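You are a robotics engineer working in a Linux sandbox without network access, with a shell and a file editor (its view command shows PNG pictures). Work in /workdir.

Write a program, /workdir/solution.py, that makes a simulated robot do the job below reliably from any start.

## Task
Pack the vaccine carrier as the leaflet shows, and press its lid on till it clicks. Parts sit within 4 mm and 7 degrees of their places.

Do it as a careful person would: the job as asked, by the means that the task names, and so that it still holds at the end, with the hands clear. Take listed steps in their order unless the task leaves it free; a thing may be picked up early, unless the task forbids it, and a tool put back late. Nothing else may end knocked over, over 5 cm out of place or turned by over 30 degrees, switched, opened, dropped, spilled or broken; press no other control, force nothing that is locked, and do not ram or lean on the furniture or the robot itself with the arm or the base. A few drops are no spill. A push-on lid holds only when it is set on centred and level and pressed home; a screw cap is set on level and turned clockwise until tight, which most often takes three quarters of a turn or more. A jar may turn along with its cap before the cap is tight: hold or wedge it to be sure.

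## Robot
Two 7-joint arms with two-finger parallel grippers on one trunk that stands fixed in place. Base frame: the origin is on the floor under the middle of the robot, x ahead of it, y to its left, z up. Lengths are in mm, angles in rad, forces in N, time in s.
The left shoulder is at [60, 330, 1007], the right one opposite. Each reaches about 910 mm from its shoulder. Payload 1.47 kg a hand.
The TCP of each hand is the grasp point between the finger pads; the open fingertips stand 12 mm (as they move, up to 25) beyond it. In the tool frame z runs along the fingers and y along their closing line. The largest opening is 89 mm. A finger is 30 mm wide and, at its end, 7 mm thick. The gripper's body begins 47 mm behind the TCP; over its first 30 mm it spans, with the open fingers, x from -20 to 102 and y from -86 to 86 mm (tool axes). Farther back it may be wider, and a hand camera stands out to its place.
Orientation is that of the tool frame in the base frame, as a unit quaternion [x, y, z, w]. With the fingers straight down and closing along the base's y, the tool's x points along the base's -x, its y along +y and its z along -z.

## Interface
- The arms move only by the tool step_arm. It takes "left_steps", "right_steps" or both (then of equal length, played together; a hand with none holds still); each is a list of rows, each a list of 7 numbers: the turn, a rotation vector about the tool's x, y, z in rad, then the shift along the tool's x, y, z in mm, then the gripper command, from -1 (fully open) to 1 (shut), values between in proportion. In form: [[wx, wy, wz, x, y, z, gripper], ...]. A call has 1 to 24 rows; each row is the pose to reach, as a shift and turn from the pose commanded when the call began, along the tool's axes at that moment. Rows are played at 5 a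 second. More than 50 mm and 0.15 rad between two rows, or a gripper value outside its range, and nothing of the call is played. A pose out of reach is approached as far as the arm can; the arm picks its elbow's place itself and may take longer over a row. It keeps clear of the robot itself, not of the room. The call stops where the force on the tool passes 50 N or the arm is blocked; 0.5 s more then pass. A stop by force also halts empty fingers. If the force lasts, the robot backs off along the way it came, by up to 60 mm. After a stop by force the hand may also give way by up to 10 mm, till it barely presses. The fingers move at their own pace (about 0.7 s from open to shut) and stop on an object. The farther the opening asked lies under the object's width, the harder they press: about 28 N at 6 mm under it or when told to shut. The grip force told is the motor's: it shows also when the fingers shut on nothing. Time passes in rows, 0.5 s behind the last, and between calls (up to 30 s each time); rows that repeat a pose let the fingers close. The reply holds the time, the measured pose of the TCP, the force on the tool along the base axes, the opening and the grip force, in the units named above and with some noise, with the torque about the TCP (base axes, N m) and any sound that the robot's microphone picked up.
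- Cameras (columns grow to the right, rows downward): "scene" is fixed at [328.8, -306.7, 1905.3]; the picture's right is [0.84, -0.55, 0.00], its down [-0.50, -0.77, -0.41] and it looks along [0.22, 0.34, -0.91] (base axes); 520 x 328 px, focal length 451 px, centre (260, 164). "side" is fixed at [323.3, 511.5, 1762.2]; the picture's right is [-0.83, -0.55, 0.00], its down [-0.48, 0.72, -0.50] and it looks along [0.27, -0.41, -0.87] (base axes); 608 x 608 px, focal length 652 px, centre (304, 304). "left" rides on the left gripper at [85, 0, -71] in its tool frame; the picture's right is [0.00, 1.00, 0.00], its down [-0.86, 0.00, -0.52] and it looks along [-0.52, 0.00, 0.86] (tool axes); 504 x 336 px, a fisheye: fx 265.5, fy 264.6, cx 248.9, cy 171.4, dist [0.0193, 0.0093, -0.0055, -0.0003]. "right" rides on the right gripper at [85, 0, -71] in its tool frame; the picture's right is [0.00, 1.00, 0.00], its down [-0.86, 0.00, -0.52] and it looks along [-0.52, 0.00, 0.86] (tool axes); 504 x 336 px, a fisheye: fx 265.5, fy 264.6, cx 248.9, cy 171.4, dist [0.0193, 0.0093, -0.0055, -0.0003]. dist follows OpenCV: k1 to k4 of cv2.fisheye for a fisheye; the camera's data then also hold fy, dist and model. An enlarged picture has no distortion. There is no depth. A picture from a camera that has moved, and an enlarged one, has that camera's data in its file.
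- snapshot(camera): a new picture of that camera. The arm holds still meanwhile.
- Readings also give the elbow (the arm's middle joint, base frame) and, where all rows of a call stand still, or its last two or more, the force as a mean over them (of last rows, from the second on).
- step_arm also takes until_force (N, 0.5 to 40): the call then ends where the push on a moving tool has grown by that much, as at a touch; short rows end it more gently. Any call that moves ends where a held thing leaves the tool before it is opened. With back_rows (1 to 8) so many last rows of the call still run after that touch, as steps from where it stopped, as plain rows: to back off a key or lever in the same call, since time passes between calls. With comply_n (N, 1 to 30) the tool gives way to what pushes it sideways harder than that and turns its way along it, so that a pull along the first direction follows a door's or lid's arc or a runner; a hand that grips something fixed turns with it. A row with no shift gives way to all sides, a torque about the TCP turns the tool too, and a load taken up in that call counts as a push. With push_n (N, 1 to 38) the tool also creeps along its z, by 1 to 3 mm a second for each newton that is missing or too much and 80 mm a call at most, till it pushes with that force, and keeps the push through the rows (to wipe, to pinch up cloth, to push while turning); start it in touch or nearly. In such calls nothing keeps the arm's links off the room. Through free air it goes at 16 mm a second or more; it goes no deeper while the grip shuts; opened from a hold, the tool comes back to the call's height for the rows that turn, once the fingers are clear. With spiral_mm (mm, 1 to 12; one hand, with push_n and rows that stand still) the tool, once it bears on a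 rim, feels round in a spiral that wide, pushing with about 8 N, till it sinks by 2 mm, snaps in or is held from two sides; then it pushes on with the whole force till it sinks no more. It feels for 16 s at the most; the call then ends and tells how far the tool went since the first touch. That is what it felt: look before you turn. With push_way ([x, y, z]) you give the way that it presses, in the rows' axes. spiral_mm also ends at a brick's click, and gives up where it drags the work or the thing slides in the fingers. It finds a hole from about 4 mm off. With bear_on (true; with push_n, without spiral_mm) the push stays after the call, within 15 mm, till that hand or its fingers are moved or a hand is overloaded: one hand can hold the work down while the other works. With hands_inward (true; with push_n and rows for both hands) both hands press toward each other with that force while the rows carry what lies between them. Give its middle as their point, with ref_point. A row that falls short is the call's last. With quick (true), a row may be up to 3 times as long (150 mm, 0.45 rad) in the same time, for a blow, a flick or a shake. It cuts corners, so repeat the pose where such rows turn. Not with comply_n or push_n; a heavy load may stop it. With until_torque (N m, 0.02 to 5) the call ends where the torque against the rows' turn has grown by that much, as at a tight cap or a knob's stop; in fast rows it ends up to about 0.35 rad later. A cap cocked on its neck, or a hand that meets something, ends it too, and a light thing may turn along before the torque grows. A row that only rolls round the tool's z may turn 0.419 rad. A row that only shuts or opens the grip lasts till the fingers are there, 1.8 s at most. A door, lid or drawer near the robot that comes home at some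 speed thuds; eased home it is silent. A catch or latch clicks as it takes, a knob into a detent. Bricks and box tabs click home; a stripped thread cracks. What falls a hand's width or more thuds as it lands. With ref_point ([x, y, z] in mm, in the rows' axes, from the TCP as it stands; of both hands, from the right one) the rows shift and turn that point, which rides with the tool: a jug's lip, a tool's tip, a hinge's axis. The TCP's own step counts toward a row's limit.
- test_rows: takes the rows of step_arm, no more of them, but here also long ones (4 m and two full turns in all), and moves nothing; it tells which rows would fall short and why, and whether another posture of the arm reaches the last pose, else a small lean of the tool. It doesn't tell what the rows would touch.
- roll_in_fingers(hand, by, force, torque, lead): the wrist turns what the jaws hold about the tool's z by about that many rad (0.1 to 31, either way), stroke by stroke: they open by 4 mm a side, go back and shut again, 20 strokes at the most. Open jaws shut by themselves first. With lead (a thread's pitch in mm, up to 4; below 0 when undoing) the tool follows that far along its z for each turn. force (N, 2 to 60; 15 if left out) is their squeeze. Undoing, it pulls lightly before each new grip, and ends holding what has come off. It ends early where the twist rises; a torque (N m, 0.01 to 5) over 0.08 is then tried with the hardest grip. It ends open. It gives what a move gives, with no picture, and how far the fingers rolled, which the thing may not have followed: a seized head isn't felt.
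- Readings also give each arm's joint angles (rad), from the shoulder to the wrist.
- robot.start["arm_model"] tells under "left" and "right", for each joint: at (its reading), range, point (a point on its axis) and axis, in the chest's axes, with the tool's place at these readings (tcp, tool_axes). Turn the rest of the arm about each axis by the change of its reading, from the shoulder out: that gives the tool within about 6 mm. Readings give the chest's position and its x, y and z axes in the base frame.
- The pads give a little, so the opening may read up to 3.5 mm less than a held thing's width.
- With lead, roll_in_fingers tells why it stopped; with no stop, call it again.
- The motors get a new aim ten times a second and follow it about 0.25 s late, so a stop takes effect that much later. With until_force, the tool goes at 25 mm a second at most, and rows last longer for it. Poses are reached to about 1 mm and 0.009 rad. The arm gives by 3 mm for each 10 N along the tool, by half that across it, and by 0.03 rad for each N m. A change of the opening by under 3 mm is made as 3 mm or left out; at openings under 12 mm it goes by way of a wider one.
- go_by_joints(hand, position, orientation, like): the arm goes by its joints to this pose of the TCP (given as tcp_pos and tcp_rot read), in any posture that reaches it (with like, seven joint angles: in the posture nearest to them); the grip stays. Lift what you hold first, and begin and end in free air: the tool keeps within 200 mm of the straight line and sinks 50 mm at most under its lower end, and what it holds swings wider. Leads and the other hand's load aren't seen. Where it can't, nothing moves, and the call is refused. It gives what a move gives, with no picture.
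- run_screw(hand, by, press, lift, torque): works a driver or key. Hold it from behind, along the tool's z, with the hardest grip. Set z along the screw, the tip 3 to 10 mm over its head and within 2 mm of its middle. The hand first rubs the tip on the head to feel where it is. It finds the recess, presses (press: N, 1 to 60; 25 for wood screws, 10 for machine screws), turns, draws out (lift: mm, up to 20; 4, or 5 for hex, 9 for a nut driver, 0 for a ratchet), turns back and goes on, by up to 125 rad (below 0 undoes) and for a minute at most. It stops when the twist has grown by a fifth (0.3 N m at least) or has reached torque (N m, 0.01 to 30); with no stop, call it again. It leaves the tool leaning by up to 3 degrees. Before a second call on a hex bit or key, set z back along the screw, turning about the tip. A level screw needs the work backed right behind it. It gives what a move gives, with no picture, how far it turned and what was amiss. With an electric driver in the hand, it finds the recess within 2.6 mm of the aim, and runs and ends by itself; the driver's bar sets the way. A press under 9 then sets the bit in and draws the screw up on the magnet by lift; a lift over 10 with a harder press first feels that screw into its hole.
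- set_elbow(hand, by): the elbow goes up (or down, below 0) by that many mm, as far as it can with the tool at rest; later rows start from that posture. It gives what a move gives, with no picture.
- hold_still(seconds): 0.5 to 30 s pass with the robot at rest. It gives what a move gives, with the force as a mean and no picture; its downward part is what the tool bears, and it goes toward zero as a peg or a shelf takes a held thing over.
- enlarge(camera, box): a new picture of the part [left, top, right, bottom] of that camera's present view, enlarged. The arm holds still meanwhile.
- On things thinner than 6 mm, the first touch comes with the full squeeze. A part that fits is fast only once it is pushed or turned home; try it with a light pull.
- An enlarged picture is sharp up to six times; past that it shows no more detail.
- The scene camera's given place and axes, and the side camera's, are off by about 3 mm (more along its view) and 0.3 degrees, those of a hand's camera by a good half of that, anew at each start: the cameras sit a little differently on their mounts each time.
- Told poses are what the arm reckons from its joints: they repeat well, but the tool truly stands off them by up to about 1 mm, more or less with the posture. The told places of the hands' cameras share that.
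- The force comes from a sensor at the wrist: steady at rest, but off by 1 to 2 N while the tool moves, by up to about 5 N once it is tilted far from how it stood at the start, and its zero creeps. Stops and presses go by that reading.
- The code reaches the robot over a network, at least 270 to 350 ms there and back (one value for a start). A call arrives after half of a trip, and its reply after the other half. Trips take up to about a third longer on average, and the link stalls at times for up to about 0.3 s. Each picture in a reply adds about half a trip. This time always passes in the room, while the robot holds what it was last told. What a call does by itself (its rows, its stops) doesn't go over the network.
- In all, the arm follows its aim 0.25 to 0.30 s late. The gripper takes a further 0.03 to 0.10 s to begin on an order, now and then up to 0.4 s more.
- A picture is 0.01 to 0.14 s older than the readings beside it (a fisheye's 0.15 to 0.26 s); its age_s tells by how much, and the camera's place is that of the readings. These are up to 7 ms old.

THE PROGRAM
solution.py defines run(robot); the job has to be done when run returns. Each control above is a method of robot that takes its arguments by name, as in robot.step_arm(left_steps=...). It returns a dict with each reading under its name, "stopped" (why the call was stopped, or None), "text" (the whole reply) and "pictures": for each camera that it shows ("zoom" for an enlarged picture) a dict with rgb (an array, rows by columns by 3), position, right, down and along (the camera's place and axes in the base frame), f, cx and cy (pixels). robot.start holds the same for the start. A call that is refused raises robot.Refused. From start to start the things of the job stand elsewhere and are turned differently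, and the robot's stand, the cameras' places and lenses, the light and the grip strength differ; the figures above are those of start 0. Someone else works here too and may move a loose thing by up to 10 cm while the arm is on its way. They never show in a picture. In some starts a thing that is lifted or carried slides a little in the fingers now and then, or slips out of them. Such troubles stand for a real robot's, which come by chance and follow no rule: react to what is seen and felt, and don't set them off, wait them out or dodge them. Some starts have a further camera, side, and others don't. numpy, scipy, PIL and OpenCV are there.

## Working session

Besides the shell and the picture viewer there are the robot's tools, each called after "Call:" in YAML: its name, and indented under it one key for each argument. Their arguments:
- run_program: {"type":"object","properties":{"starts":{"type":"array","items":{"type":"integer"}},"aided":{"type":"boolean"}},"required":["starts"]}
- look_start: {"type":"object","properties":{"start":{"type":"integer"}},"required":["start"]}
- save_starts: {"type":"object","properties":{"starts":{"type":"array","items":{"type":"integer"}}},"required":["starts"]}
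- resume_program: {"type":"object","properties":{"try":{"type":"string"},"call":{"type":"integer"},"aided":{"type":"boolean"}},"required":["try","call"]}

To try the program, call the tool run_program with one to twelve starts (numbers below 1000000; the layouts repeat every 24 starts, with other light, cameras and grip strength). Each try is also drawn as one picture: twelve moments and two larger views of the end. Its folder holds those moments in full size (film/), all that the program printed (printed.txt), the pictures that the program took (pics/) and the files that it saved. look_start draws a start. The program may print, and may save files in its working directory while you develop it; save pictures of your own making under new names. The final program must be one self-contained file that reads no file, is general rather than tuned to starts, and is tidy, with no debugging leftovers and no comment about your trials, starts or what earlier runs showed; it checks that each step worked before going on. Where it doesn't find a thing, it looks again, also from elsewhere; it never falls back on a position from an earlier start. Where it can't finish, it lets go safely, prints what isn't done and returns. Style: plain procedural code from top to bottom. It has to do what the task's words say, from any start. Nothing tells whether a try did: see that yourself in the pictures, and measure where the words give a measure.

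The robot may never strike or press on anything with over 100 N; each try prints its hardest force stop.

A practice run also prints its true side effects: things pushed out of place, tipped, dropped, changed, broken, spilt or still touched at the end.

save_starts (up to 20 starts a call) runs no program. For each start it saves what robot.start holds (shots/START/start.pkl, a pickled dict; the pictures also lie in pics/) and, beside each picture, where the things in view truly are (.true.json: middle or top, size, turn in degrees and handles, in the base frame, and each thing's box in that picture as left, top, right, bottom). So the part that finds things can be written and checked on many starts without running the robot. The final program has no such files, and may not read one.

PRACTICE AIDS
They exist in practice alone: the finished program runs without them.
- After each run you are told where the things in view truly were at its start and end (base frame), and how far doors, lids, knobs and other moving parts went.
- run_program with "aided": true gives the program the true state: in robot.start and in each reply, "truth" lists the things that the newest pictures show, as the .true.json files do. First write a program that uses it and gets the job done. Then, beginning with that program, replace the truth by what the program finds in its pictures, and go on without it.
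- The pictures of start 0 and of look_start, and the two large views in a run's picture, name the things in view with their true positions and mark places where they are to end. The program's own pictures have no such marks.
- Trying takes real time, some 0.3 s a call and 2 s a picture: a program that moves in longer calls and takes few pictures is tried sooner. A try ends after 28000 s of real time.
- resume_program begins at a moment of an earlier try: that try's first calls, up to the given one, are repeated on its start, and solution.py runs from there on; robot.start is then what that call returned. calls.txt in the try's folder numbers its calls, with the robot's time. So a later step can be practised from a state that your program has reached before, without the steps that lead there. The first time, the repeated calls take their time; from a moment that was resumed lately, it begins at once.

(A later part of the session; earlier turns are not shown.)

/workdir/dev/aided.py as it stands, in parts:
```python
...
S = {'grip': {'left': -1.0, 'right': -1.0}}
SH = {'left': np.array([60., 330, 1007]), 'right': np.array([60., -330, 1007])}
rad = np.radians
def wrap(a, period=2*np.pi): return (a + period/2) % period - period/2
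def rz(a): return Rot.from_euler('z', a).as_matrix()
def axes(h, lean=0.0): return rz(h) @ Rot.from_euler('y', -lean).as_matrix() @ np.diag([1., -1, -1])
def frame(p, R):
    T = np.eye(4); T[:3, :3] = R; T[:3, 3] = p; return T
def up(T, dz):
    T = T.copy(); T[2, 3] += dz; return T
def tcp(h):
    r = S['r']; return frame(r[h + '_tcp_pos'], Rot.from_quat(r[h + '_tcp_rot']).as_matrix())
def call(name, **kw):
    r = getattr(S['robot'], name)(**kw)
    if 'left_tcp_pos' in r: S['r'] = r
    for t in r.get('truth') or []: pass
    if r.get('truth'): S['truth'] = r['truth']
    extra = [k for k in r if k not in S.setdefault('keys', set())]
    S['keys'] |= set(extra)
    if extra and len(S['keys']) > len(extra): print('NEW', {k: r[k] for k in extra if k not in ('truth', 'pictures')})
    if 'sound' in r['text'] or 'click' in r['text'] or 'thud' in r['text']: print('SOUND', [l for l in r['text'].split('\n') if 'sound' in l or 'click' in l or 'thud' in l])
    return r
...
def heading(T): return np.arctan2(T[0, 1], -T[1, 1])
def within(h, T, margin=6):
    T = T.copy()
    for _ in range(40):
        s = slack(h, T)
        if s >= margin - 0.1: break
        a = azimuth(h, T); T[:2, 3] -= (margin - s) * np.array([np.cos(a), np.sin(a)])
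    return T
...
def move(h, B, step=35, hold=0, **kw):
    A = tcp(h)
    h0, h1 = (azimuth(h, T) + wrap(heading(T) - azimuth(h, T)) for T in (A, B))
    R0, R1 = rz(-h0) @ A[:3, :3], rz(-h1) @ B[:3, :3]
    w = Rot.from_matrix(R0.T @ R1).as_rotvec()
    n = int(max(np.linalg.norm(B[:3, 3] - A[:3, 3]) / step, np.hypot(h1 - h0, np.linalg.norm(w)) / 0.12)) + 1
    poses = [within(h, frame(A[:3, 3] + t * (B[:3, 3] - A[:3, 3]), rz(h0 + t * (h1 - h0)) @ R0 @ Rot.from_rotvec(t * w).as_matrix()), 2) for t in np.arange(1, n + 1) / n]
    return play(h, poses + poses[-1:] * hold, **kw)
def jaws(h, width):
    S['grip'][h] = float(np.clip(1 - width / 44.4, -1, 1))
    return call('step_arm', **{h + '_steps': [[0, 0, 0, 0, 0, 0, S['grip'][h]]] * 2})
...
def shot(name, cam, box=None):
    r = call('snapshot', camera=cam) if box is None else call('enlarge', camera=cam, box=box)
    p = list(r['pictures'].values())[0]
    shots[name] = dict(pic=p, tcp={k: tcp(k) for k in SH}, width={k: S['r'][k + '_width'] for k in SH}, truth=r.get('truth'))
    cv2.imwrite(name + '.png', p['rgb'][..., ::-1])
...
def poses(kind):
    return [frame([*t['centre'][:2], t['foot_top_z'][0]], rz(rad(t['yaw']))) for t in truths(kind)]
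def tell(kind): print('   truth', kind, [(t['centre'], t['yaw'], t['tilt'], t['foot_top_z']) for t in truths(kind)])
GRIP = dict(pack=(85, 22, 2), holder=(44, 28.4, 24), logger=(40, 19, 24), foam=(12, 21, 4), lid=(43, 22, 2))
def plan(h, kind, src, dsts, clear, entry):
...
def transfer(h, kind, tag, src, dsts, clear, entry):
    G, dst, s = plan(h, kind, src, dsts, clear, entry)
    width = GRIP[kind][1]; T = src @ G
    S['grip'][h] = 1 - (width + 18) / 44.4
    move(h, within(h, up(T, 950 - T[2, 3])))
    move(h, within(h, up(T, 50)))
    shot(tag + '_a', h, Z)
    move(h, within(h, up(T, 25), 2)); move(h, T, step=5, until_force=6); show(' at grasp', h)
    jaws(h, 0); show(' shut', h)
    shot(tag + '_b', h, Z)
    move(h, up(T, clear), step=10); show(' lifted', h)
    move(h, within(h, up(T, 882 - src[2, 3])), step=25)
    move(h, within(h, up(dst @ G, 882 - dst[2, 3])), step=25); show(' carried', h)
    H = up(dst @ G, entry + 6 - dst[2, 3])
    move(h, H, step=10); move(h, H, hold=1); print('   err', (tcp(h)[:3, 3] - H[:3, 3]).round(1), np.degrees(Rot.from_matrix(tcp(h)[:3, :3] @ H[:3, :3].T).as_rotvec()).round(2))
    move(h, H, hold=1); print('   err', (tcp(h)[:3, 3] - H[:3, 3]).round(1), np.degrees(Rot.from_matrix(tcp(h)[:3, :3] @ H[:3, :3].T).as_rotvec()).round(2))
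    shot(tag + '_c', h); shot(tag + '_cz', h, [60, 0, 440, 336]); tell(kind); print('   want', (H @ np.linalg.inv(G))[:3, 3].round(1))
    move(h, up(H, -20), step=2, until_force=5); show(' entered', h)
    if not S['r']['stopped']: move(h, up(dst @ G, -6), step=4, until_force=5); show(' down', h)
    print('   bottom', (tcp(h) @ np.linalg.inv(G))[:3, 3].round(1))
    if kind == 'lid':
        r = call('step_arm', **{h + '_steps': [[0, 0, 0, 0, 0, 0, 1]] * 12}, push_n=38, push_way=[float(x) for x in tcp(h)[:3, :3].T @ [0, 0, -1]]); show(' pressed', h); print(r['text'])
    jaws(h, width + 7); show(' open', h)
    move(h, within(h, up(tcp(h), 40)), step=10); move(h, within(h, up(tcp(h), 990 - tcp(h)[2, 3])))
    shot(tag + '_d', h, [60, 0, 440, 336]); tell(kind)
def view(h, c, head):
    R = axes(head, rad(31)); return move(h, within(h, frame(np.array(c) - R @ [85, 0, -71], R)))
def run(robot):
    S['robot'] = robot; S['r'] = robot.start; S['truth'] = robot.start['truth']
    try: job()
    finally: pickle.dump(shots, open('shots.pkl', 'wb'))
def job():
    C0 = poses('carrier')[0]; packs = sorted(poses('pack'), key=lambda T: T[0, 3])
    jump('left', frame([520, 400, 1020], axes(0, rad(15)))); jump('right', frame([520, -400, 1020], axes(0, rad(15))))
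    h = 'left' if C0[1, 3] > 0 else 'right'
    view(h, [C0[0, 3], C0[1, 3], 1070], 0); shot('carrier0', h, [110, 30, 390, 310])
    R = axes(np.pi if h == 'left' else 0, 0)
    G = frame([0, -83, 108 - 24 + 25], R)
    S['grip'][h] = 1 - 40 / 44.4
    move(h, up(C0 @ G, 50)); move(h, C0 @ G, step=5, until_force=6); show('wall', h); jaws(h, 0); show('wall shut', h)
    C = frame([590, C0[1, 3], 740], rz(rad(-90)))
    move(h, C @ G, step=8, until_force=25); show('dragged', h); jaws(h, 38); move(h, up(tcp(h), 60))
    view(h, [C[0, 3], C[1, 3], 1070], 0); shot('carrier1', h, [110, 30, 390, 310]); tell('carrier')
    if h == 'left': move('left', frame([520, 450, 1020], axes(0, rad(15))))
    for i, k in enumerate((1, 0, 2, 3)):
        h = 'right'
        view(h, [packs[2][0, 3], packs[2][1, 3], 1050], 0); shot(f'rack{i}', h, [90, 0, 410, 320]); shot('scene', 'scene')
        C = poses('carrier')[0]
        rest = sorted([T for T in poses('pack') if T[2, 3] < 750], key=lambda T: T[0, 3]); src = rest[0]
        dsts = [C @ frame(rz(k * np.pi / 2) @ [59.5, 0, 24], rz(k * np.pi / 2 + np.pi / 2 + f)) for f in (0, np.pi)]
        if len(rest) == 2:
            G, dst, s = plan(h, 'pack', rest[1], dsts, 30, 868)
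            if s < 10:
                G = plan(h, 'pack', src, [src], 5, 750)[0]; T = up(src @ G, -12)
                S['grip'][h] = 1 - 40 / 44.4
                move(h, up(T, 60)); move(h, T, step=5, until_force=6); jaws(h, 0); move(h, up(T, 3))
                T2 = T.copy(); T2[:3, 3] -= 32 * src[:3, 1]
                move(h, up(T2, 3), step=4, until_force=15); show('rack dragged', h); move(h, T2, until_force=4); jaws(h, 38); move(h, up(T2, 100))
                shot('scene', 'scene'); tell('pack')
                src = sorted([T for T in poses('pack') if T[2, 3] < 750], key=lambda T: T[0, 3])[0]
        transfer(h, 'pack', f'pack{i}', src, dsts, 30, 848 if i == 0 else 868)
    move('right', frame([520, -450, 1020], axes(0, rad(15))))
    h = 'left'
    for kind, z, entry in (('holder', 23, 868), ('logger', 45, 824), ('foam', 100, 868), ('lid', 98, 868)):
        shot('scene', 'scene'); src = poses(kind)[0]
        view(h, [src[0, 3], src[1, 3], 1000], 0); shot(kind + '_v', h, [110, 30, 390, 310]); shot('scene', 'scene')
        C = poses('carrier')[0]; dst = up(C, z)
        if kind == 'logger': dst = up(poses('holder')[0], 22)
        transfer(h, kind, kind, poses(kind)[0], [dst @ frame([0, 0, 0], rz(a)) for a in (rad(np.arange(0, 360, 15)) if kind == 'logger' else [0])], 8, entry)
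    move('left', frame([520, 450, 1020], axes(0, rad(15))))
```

```bash
cd /workdir; cut -c1-230 runs/005_start4/printed.txt | head -130 | sed 's/stop=stopped in row/STOP/; s/(\(left\|right\) hand).*//'
```

```text
NEW {"left joints allow a turn about the tool's z of": [4.014, -3.142]}
NEW {'1.47 times; it has an f, cx and cy of its own': ''}
wall t=19.4 p=[640.2, 92.2, 848.7] F=[-0.1, 0.0, 0.2] M=[0.0, -0.02, -0.01] w=40.0 gf=0.1 q=[0.3, 0.7, 0.1, 1.5, -0.1, 1.0, 1.9] stop=
NEW {'left_mean force': [-0.67, 0.22, 0.44], 'right_mean force': [-0.26, -0.12, 0.16]}
wall shut t=20.9 p=[640.0, 92.3, 848.8] F=[-1.7, 0.6, 1.0] M=[0.0, 0.07, -0.06] w=22.0 gf=23.0 q=[0.3, 0.6, 0.1, 1.5, -0.1, 1.0, 1.9] stop=
dragged t=27.1 p=[508.1, 88.4, 848.9] F=[1.4, 0.5, 0.0] M=[-0.3, -0.07, 0.02] w=22.0 gf=22.8 q=[0.4, 0.3, 0.1, 2.1, -0.0, 0.8, 2.1] stop=
   truth carrier [([592.0, 90.0, 794.0], -90.0, 0, [740.0, 848.0])]
NEW {"right joints allow a turn about the tool's z of": [3.316, -4.014]}
NEW {'1.18 times; it has an f, cx and cy of its own': ''}
NEW {'taken': ''}
plan pack slack 20.3 lean 20 headings [92. 90.]
NEW {'1.59 times; it has an f, cx and cy of its own': ''}
 at grasp t=51.5 p=[611.0, -141.7, 858.1] F=[-0.2, -0.1, 0.0] M=[-0.01, 0.01, 0.02] w=40.0 gf=0.1 q=[-0.4, 0.6, 0.8, 1.8, -0.1, 0.8, -1.3] stop=
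 shut t=53.2 p=[611.3, -141.6, 858.2] F=[-0.4, 0.0, 0.2] M=[-0.07, 0.01, 0.0] w=22.0 gf=23.0 q=[-0.4, 0.6, 0.8, 1.8, -0.1, 0.8, -1.3] stop=
 lifted t=55.4 p=[611.0, -140.5, 888.8] F=[0.0, -0.1, -2.1] M=[-0.03, 0.03, 0.02] w=22.0 gf=23.0 q=[-0.5, 0.5, 0.8, 1.8, -0.0, 0.9, -1.3] stop=
 carried t=61.0 p=[653.3, 82.1, 995.9] F=[0.0, -0.4, -2.1] M=[0.01, 0.03, 0.02] w=22.0 gf=22.8 q=[0.2, 0.9, 0.7, 0.8, -0.3, 1.3, -0.9] stop=
   err [-0.1  0.3 -0.3] [-0.13 -0.36  0.18]
   err [ 0.1  0.6 -0. ] [0.04 0.29 0.22]
NEW {'0.92 times; it has an f, cx and cy of its own': ''}
   truth pack [([651.0, 91.0, 906.0], -90.0, 0, [854.0, 958.0]), ([667.0, -131.0, 797.0], -88.0, 0, [745.0, 849.0]), ([723.0, -129.0, 797.0], -88.0, 0, [745.0, 849.0]), ([779.0, -127.0, 797.0], -88.0, 0, [745.0, 849.0])]
   want [651.5  90.  854. ]
 entered t=69.8 p=[651.5, 81.0, 947.5] F=[0.1, -0.2, -2.0] M=[-0.03, 0.05, 0.03] w=22.0 gf=23.2 q=[0.2, 0.9, 0.7, 1.0, -0.3, 1.2, -0.9] stop=
NEW {'stopped in row 19 
 down t=74.7 p=[651.5, 81.1, 876.4] F=[0.0, -0.1, -1.9] M=[-0.03, 0.03, 0.03] w=22.0 gf=22.9 q=[0.1, 1.0, 0.7, 1.1, -0.3, 1.0, -0.9] STOP 19 
   bottom [651.8  90.1 762.8]
 open t=76.2 p=[651.5, 81.4, 876.4] F=[-0.2, -0.2, -0.2] M=[0.01, 0.01, 0.02] w=28.4 gf=0.1 q=[0.1, 1.0, 0.7, 1.1, -0.3, 1.0, -0.9] stop=
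   truth pack [([652.0, 91.0, 812.0], -91.0, 0, [760.0, 864.0]), ([667.0, -131.0, 797.0], -88.0, 0, [745.0, 849.0]), ([723.0, -129.0, 797.0], -88.0, 0, [745.0, 849.0]), ([779.0, -127.0, 797.0], -88.0, 0, [745.0, 849.0])]
plan pack slack 37.9 lean 0 headings [92. -0.]
 at grasp t=93.9 p=[667.1, -131.5, 854.9] F=[-0.1, 0.2, 0.1] M=[-0.02, -0.02, -0.01] w=39.6 gf=0.1 q=[-0.0, 0.8, 0.5, 1.4, -0.4, 1.1, -1.1] stop=
 shut t=95.6 p=[667.1, -131.3, 855.3] F=[0.2, 0.1, 0.2] M=[0.02, -0.02, 0.0] w=22.0 gf=23.0 q=[-0.0, 0.8, 0.5, 1.4, -0.4, 1.1, -1.1] stop=
 lifted t=97.6 p=[666.5, -130.5, 884.8] F=[0.1, 0.0, -2.3] M=[0.01, 0.0, -0.01] w=22.0 gf=23.0 q=[-0.0, 0.7, 0.5, 1.3, -0.4, 1.2, -1.1] stop=
 carried t=103.3 p=[592.3, 30.8, 992.1] F=[-0.1, 0.0, -1.7] M=[0.01, -0.03, -0.01] w=22.0 gf=22.6 q=[0.4, 0.7, 0.3, 1.1, -0.2, 1.4, 0.7] stop=
   err [ 0.2  0.1 -0.5] [ 0.23  0.34 -0.34]
   err [ 0.1 -0.1  0.2] [-0.23  0.11  0.23]
   truth pack [([652.0, 91.0, 812.0], -91.0, 0, [760.0, 864.0]), ([592.0, 31.0, 926.0], -180.0, 0, [874.0, 978.0]), ([723.0, -129.0, 797.0], -88.0, 0, [745.0, 849.0]), ([779.0, -127.0, 797.0], -88.0, 0, [745.0, 849.0])]
   want [592.   30.5 874. ]
 entered t=111.0 p=[592.5, 30.5, 963.7] F=[-0.1, 0.6, -1.9] M=[-0.06, -0.07, -0.01] w=22.0 gf=22.7 q=[0.4, 0.7, 0.3, 1.2, -0.2, 1.4, 0.7] stop=
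NEW {'stopped in row 24 
 down t=117.0 p=[592.1, 30.6, 873.0] F=[-0.3, -0.1, -1.9] M=[0.03, -0.05, -0.01] w=22.0 gf=22.9 q=[0.4, 0.7, 0.3, 1.3, -0.2, 1.1, 0.7] STOP 24 
   bottom [592.5  30.6 763. ]
 open t=118.4 p=[592.2, 30.6, 873.0] F=[-0.1, 0.0, 0.3] M=[0.0, -0.03, -0.01] w=28.4 gf=0.1 q=[0.4, 0.7, 0.3, 1.3, -0.2, 1.1, 0.7] stop=
   truth pack [([652.0, 91.0, 812.0], -91.0, 0, [760.0, 864.0]), ([593.0, 31.0, 812.0], 180.0, 0, [760.0, 864.0]), ([723.0, -129.0, 797.0], -88.0, 0, [745.0, 849.0]), ([779.0, -127.0, 797.0], -88.0, 0, [745.0, 849.0])]
plan pack slack -6.4 lean 35 headings [92. -0.]
plan pack slack 22.2 lean 0 headings [92. 92.]
rack dragged t=138.1 p=[691.1, -130.2, 847.5] F=[0.1, 0.0, -2.0] M=[0.04, -0.11, 0.0] w=22.0 gf=23.0 q=[-0.0, 0.9, 0.6, 1.2, -0.4, 1.2, -1.1] stop=
   truth pack [([652.0, 91.0, 812.0], -91.0, 0, [760.0, 864.0]), ([593.0, 31.0, 812.0], 180.0, 0, [760.0, 864.0]), ([692.0, -130.0, 797.0], -88.0, 0, [745.0, 849.0]), ([749.0, -127.0, 797.0], -88.0, 0, [745.0, 849.0])]
plan pack slack 22.1 lean 15 headings [92. -0.]
 at grasp t=149.3 p=[691.8, -137.0, 857.8] F=[-0.3, 0.4, -0.1] M=[-0.06, -0.02, 0.01] w=40.3 gf=0.0 q=[-0.2, 0.8, 0.6, 1.3, -0.2, 1.0, -1.2] stop=
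 shut t=150.8 p=[691.7, -136.9, 858.0] F=[-0.1, -0.1, 0.1] M=[0.01, 0.02, 0.01] w=22.0 gf=23.5 q=[-0.2, 0.8, 0.6, 1.3, -0.2, 1.0, -1.2] stop=
 lifted t=153.0 p=[692.0, -136.0, 887.5] F=[0.1, -0.1, -2.3] M=[0.01, 0.04, 0.02] w=22.0 gf=23.0 q=[-0.2, 0.8, 0.7, 1.3, -0.2, 1.1, -1.2] stop=
 carried t=158.7 p=[585.6, 149.7, 996.1] F=[0.3, 0.3, -2.5] M=[-0.03, 0.05, 0.0] w=22.0 gf=23.1 q=[0.7, 0.8, 0.3, 0.9, -0.4, 1.3, 0.9] stop=
   err [0.1 0.2 0.2] [-0.13  0.07  0.1 ]
   err [0.1 0.2 0.3] [-0.13  0.07  0.1 ]
   truth pack [([652.0, 91.0, 812.0], -91.0, 0, [760.0, 864.0]), ([593.0, 31.0, 812.0], 180.0, 0, [760.0, 864.0]), ([592.0, 150.0, 926.0], 180.0, 0, [874.0, 978.0]), ([749.0, -127.0, 797.0], -88.0, 0, [745.0, 849.0])]
   want [592.  149.5 874. ]
 entered t=166.7 p=[585.6, 149.2, 966.0] F=[-0.1, -0.4, -2.0] M=[0.07, 0.0, 0.03] w=22.0 gf=22.3 q=[0.6, 0.8, 0.3, 1.0, -0.4, 1.2, 0.9] stop=
 down t=172.7 p=[585.5, 149.3, 875.9] F=[-0.2, -0.3, -1.6] M=[0.06, 0.0, 0.02] w=22.0 gf=23.3 q=[0.6, 0.8, 0.3, 1.2, -0.5, 1.0, 1.0] STOP 24 
   bottom [592.3 148.8 762.9]
 open t=174.2 p=[585.6, 149.4, 876.0] F=[-0.4, 0.1, -0.1] M=[0.01, -0.06, 0.01] w=28.4 gf=0.1 q=[0.6, 0.8, 0.3, 1.2, -0.5, 1.0, 1.0] stop=
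   truth pack [([652.0, 91.0, 812.0], -91.0, 0, [760.0, 864.0]), ([593.0, 31.0, 812.0], 180.0, 0, [760.0, 864.0]), ([592.0, 150.0, 812.0], 180.0, 0, [760.0, 864.0]), ([749.0, -127.0, 797.0], -88.0, 0, [745.0, 849.0])]
plan pack slack 17.7 lean 25 headings [92. 90.]
 at grasp t=192.2 p=[749.1, -137.6, 858.7] F=[0.0, 0.0, 0.0] M=[-0.02, 0.05, 0.03] w=39.6 gf=0.0 q=[-0.2, 1.1, 0.7, 0.9, -0.2, 1.2, -1.4] stop=
 shut t=193.8 p=[749.3, -137.7, 858.8] F=[0.2, 0.0, -0.2] M=[-0.01, 0.02, 0.02] w=22.0 gf=22.4 q=[-0.2, 1.1, 0.7, 0.9, -0.2, 1.2, -1.4] stop=
 lifted t=196.0 p=[749.9, -137.6, 890.0] F=[0.1, 0.1, -2.1] M=[-0.05, 0.05, 0.03] w=22.0 gf=23.0 q=[-0.2, 1.1, 0.7, 0.9, -0.2, 1.3, -1.3] stop=
 carried t=201.4 p=[531.9, 78.6, 995.7] F=[0.0, -0.4, -2.2] M=[0.02, 0.05, 0.03] w=22.0 gf=22.8 q=[-0.2, 0.5, 0.9, 1.7, -0.1, 0.9, -0.9] stop=
   err [-0.3  0.1  0.4] [-0.25 -0.25  0.03]
   err [ 0.1 -0.2 -0.3] [ 0.16 -0.    0.  ]
   truth pack [([652.0, 91.0, 812.0], -91.0, 0, [760.0, 864.0]), ([593.0, 31.0, 812.0], 180.0, 0, [760.0, 864.0]), ([592.0, 150.0, 812.0], 180.0, 0, [760.0, 864.0]), ([532.0, 90.0, 921.0], -90.0, 0, [869.0, 974.0])]
   want [532.5  90.  874. ]
 entered t=209.0 p=[532.5, 79.7, 967.4] F=[-0.3, 0.1, -2.2] M=[-0.05, 0.0, 0.01] w=22.0 gf=22.8 q=[-0.2, 0.5, 0.9, 1.7, -0.1, 0.8, -0.9] stop=
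 down t=214.8 p=[532.5, 79.2, 878.2] F=[-0.3, 0.1, -1.8] M=[-0.05, 0.03, 0.01] w=22.0 gf=22.7 q=[-0.1, 0.6, 0.8, 1.8, -0.1, 0.6, -0.9] STOP 24 
   bottom [532.7  89.6 764.2]
 open t=216.3 p=[532.8, 79.2, 878.3] F=[-0.2, 0.0, 0.3] M=[-0.04, 0.02, 0.01] w=28.4 gf=0.1 q=[-0.1, 0.6, 0.8, 1.8, -0.1, 0.6, -0.9] stop=
   truth pack [([652.0, 91.0, 812.0], -91.0, 0, [760.0, 864.0]), ([593.0, 31.0, 812.0], 180.0, 0, [760.0, 864.0]), ([592.0, 150.0, 812.0], 180.0, 0, [760.0, 864.0]), ([533.0, 90.0, 812.0], -90.0, 0, [760.0, 864.0])]
plan holder slack 107.7 lean 0 headings [-12. -15.]
 at grasp t=234.7 p=[594.7, 425.1, 812.9] F=[-0.1, -0.1, 0.3] M=[0.02, 0.01, 0.0] w=46.8 gf=0.1 q=[0.2, 0.5, -0.4, 1.9, 0.3, 0.8, -0.6] stop=
 shut t=236.3 p=[594.6, 425.0, 813.2] F=[0.1, 0.0, 0.3] M=[0.05, -0.03, -0.01] w=26.6 gf=23.0 q=[0.2, 0.5, -0.4, 1.9, 0.3, 0.8, -0.6] stop=
 lifted t=237.9 p=[595.2, 426.2, 820.2] F=[-0.7, -0.2, -0.9] M=[0.03, -0.06, 0.0] w=26.6 gf=23.1 q=[0.2, 0.5, -0.4, 1.9, 0.2, 0.8, -0.6] stop=
 carried t=243.7 p=[591.5, 90.2, 951.3] F=[0.0, 0.1, -0.8] M=[-0.01, 0.0, 0.0] w=26.3 gf=22.8 q=[0.6, 0.4, -0.2, 1.6, 0.1, 1.2, 0.1] stop=
   err [-0.4 -0.3  0.4] [ 0.37  0.18 -0.06]
   err [0.7 0.5 0.2] [-0.13 -0.1  -0.06]
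   truth holder [([592.0, 91.0, 904.0], -85.0, 0, [873.0, 934.0])]
   want [592.  90. 874.]
 entered t=251.5 p=[591.7, 89.3, 922.8] F=[-0.4, -0.1, -0.7] M=[0.02, -0.04, 0.01] w=26.3 gf=22.6 q=[0.6, 0.4, -0.2, 1.6, 0.1, 1.1, 0.1] stop=
NEW {'stopped in row 7 
 down t=253.7 p=[593.1, 89.3, 907.5] F=[1.8, 0.4, 0.5] M=[0.12, -0.08, -0.09] w=26.3 gf=23.0 q=[0.6, 0.4, -0.2, 1.6, 0.1, 1.1, 0.1] STOP 7 
   bottom [593.4  89.4 838.5]
 open t=255.2 p=[591.7, 89.2, 906.9] F=[-0.2, -0.2, 0.3] M=[0.03, -0.03, 0.01] w=35.6 gf=0.0 q=[0.6, 0.4, -0.2, 1.6, 0.1, 1.1, 0.1] stop=
   truth holder [([591.0, 89.0, 790.0], -91.0, 0, [760.0, 820.0])]
plan logger slack 122.9 lean 0 headings [  3. -31.]
 at grasp t=270.4 p=[599.3, 350.6, 809.0] F=[-0.5, -0.4, 0.5] M=[0.06, -0.06, 0.0] w=35.6 gf=0.1 q=[0.3, 0.5, -0.4, 1.9, 0.3, 0.8, -0.2] stop=
 shut t=272.1 p=[598.2, 350.0, 809.1] F=[-0.6, -0.4, 0.4] M=[0.05, -0.05, 0.0] w=18.7 gf=23.3 q=[0.3, 0.5, -0.4, 1.9, 0.3, 0.8, -0.2] stop=
 lifted t=273.7 p=[599.4, 349.8, 816.9] F=[-0.3, -0.2, 0.2] M=[0.03, -0.03, -0.01] w=18.7 gf=22.6 q=[0.3, 0.5, -0.4, 1.9, 0.2, 0.8, -0.2] stop=
 carried t=278.8 p=[591.6, 89.0, 947.4] F=[0.1, -0.2, 0.2] M=[0.03, 0.02, 0.0] w=18.7 gf=22.8 q=[0.6, 0.4, -0.2, 1.6, 0.1, 1.2, -0.2] stop=
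   err [0.2 0.4 0. ] [ 0.16 -0.28 -0.43]
   err [-1.1  0.2 -0.1] [-0.22  0.06  0.15]
   truth logger [([591.0, 89.0, 857.0], -121.0, 0, [830.0, 885.0])]
   want [591.  89. 830.]
 entered t=287.3 p=[591.4, 89.5, 874.4] F=[-0.4, -0.3, 0.2] M=[0.06, -0.04, 0.0] w=18.7 gf=23.0 q=[0.6, 0.5, -0.2, 1.7, 0.1, 1.0, -0.2] stop=
NEW {'stopped in row 9 
 down t=290.2 p=[591.5, 88.4, 847.2] F=[-0.6, -0.2, 0.9] M=[0.05, -0.05, 0.01] w=18.7 gf=23.0 q=[0.6, 0.5, -0.2, 1.7, 0.1, 0.9, -0.2] STOP 9 
   bottom [591.3  88.2 782.2]
 open t=291.6 p=[591.5, 88.4, 847.2] F=[-0.5, -0.3, 0.3] M=[0.04, -0.05, 0.01] w=25.6 gf=0.1 q=[0.6, 0.5, -0.2, 1.7, 0.1, 0.9, -0.2] stop=
   truth logger [([592.0, 88.0, 809.0], -120.0, 0, [782.0, 837.0])]
plan foam slack 117.9 lean 0 headings [3. 0.]
 at grasp t=307.0 p=[603.0, 268.9, 780.3] F=[-0.2, -0.3, 0.4] M=[0.04, -0.02, 0.0] w=38.5 gf=0.1 q=[0.4, 0.5, -0.3, 1.9, 0.2, 0.7, 0.0] stop=
 shut t=308.5 p=[603.1, 268.5, 780.6] F=[-0.4, -0.2, 0.5] M=[0.01, -0.08, 0.0] w=15.1 gf=22.4 q=[0.4, 0.5, -0.3, 1.9, 0.2, 0.7, 0.0] stop=
 lifted t=310.2 p=[602.6, 268.0, 789.5] F=[-0.1, -0.5, 0.5] M=[0.07, -0.02, 0.0] w=13.7 gf=22.9 q=[0.4, 0.5, -0.3, 1.9, 0.2, 0.8, 0.0] stop=
 carried t=314.8 p=[591.3, 90.3, 917.9] F=[-0.2, -0.1, -0.1] M=[0.03, -0.02, 0.01] w=13.7 gf=23.1 q=[0.7, 0.4, -0.3, 1.6, 0.1, 1.1, 0.3] stop=
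   err [ 0.1 -0.1  0.3] [-0.11  0.   -0.11]
   err [ 0.  -0.1  0.2] [-0.11  0.   -0.11]
   truth foam [([592.0, 90.0, 884.0], -90.0, 0, [872.0, 897.0])]
   want [592.  90. 874.]
 entered t=322.5 p=[592.2, 89.9, 890.0] F=[-0.3, -0.5, 0.2] M=[0.08, -0.03, 0.01] w=13.7 gf=22.2 q=[0.7, 0.5, -0.3, 1.7, 0.1, 1.0, 0.3] stop=
NEW {'stopped in row 5 
 down t=324.5 p=[593.0, 89.1, 878.8] F=[-0.1, -0.4, 0.4] M=[0.06, -0.05, 0.0] w=13.7 gf=23.3 q=[0.6, 0.5, -0.3, 1.7, 0.1, 1.0, 0.3] STOP 5 
   bottom [593.1  89.  841.8]
 open t=326.2 p=[591.6, 89.8, 878.9] F=[-0.2, -0.2, -0.1] M=[0.04, -0.02, 0.01] w=27.7 gf=0.1 q=[0.6, 0.5, -0.3, 1.7, 0.1, 1.0, 0.3] stop=
   truth foam [([593.0, 90.0, 852.0], -90.0, 0, [840.0, 864.0])]
plan lid slack 17.4 lean 0 headings [-87. -90.]
 at grasp t=345.1 p=[764.7, 355.5, 812.3] F=[-0.1, 0.0, 0.3] M=[0.01, -0.01, 0.0] w=39.6 gf=0.0 q=[-0.1, 1.1, 0.0, 0.9, -0.0, 1.2, -1.5] stop=
 shut t=346.8 p=[764.4, 355.3, 812.3] F=[-0.1, 0.2, 0.2] M=[0.14, -0.18, -0.01] w=22.0 gf=22.7 q=[-0.0, 1.1, 0.0, 0.9, -0.0, 1.2, -1.5] stop=
 lifted t=348.4 p=[764.5, 355.1, 820.4] F=[0.3, -0.1, 1.2] M=[0.05, -0.02, 0.12] w=22.0 gf=5.7 q=[-0.0, 1.0, 0.0, 0.9, -0.0, 1.2, -1.5] stop=
 carried t=354.0 p=[591.7, 89.9, 949.0] F=[-0.4, -0.1, -1.9] M=[0.02, -0.04, 0.0] w=22.0 gf=23.2 q=[0.3, 0.4, 0.2, 1.6, -0.1, 1.2, -1.1] stop=
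   err [0.6 0.2 0.6] [ 0.08 -0.08  0.32]
   err [-0.6 -0.4 -0.3] [ 0.08 -0.08 -0.16]
   truth lid [([592.0, 89.0, 890.0], -90.0, 0, [858.0, 922.0])]
   want [592.  90. 874.]
NEW {'stopped in row 10 
 entered t=361.7 p=[592.1, 90.4, 924.9] F=[-0.4, 0.0, -1.5] M=[-0.01, -0.07, 0.0] w=22.0 gf=22.7 q=[0.3, 0.4, 0.1, 1.6, -0.1, 1.1, -1.1] STOP 10 
```

View /workdir/runs/005_start4/film.png

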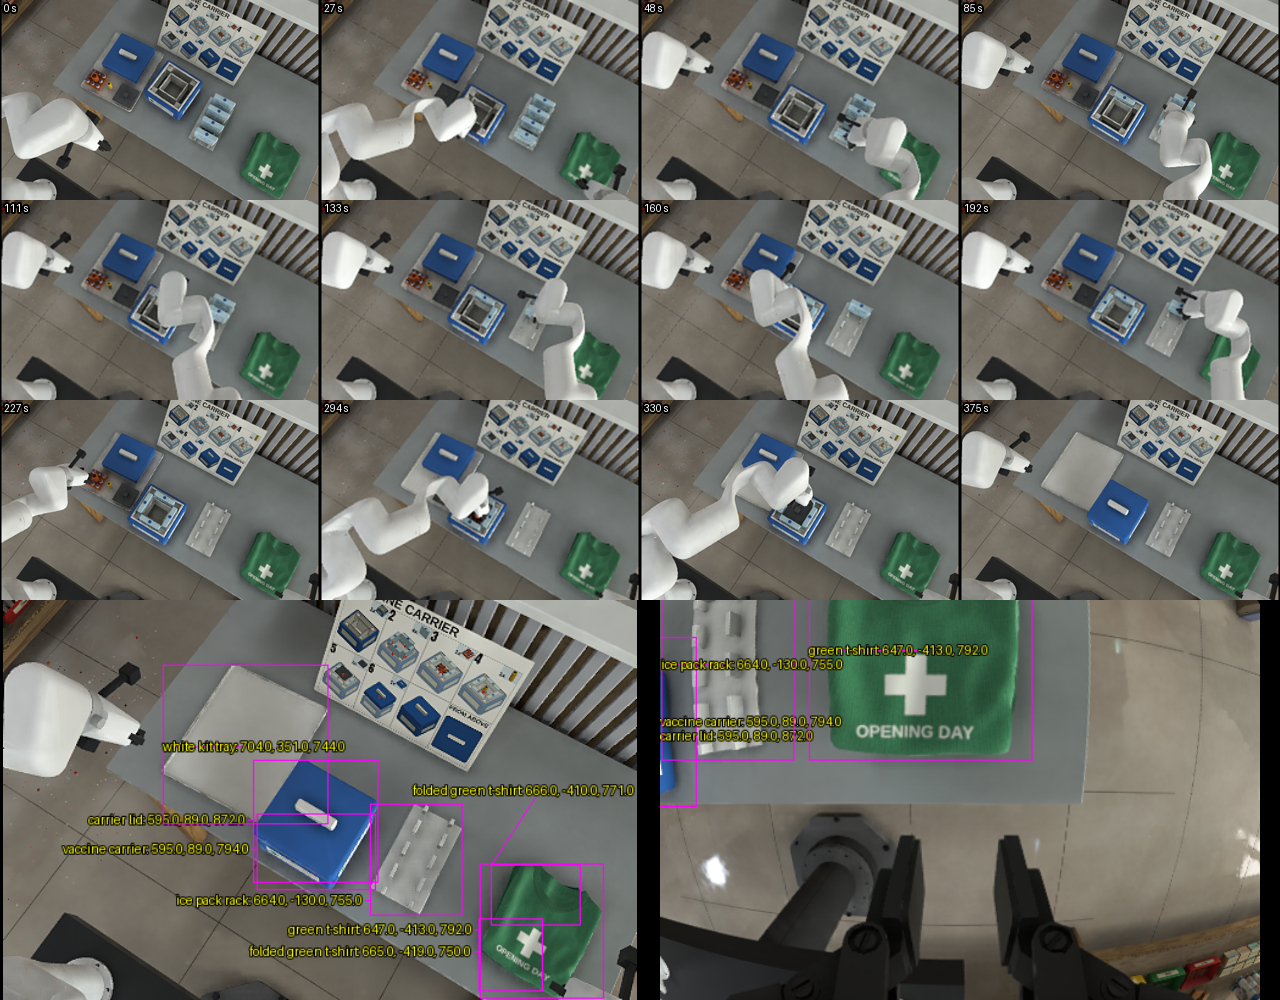

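```bash
cd /workdir
python - <<'EOF'
s=open('dev/aided.py').read()
s=s.replace("def run(robot):","""import builtins
LOG=open('log.txt','w')
def print(*a): builtins.print(*a, file=LOG, flush=True)
def watch(name, r):
    S['n'] = S.get('n', 0) + 1
    if 'left_tcp_pos' not in r: return
    cur = [(t['name'], np.array(t['centre']), t['yaw'], t['tilt']) for t in r.get('truth') or [] if 'shirt' not in t['name'] and 'yaw' in t]
    old = S.get('old', [])
    for n, c, y, ti in cur:
        near = [h for h in SH if S['grip'][h] > 0.99 and np.linalg.norm(tcp(h)[:3, 3] - c) < 130]
        same = [np.linalg.norm(c - o[1]) for o in old if o[0] == n]
        if same and min(same) > 1.5:
            if near:
                h = near[0]; T = tcp(h)
                print('      HELD', S['n'], r['t'], n, 'rel', (rz(-heading(T)) @ (c - T[:3, 3])).round(), 'yaw', round(np.degrees(wrap(rad(y) - heading(T), np.pi / 2))), 'tilt', ti, 'gf', r[h + '_grip_force'], 'w', r[h + '_width'], 'z', T[2, 3])
            elif min(same) > 4: print('      MOVED', S['n'], r['t'], n, 'by', round(min(same)), 'to', c, y, ti, 'tcps', r['left_tcp_pos'], r['right_tcp_pos'])
    S['old'] = cur + [o for o in old if o[0] not in [c[0] for c in cur]]
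    if r['stopped'] and 'as was asked' not in r['stopped']: print('      STOPPED', S['n'], r['stopped'])
    if r.get('heard'): print('      HEARD', S['n'], r['heard'])
def run(robot):""")
s=s.replace("    for t in r.get('truth') or []: pass\n","    watch(name, r)\n")
s=s.replace("    if extra and len(S['keys']) > len(extra): print('NEW', {k: r[k] for k in extra if k not in ('truth', 'pictures')})\n","")
s=s.replace("holder=(44, 28.4, 24)","holder=(43, 28.4, 8)").replace("pack=(85, 22, 2)","pack=(82, 22, 2)").replace("882 -","895 -")
s=s.replace("""    H = up(dst @ G, entry + 6""","""    P = min(poses(kind), key=lambda P: np.linalg.norm(P[:3, 3] - tcp(h)[:3, 3]) - P[2, 3]); G1 = np.linalg.inv(P) @ tcp(h)
    if S['r'][h + '_width'] < 5:
        print('LOST', kind); shot(tag + '_lost', 'scene'); tell(kind); jaws(h, 40); return False
    if abs(G1[2, 3] - G[2, 3]) > 2: G[2, 3] = G1[2, 3]
    H = up(dst @ G, entry + 6""")
s=s.replace("""    move(h, within(h, up(T, 50)))
    shot(tag + '_a', h, Z)
""","""    move(h, within(h, up(T, 50)))
    shot(tag + '_a', h, Z)
    now = min(poses(kind), key=lambda P: np.linalg.norm(P[:3, 3] - src[:3, 3]))
    if np.linalg.norm(now[:3, 3] - src[:3, 3]) > 3:
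        print('REPLAN'); move(h, within(h, up(T, 950 - T[2, 3]))); return transfer(h, kind, tag + 'r', now, dsts, clear, entry)
""")
s=s.replace("    shot(tag + '_d', h, [60, 0, 440, 336]); tell(kind)\n","    shot(tag + '_d', h, [60, 0, 440, 336]); tell(kind); return True\n")
s=s.replace("        transfer(h, 'pack', f'pack{i}', src, dsts, 30, 848 if i == 0 else 868)","        if not transfer(h, 'pack', f'pack{i}', src, dsts, 30, 848 if i == 0 else 864): return")
s=s.replace("        transfer(h, kind, kind, poses(kind)[0], [dst @ frame([0, 0, 0], rz(a)) for a in (rad(np.arange(0, 360, 15)) if kind == 'logger' else [0])], 8, entry)","        if not transfer(h, kind, kind, poses(kind)[0], [dst @ frame([0, 0, 0], rz(a)) for a in (rad(np.arange(0, 360, 15)) if kind == 'logger' else [0])], 8, entry): return")
s=s.replace("(('holder', 23, 868), ('logger', 45, 824), ('foam', 100, 868), ('lid', 98, 868))","(('holder', 20, 848), ('logger', 42, 820), ('foam', 100, 864), ('lid', 100, 864))").replace("[59.5, 0, 24]","[59.5, 0, 20]")
s=s.replace("    R = axes(np.pi if h","    C0 = poses('carrier')[0]\n    R = axes(np.pi if h")
s=s.replace("    S['robot'] = robot;","    globals()['LOG'] = open('log.txt', 'w'); S['robot'] = robot;").replace("LOG=open('log.txt','w')\n","")
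open('dev/aided.py','w').write(s)
EOF
cp dev/aided.py solution.py
```

```text
(no output)
```

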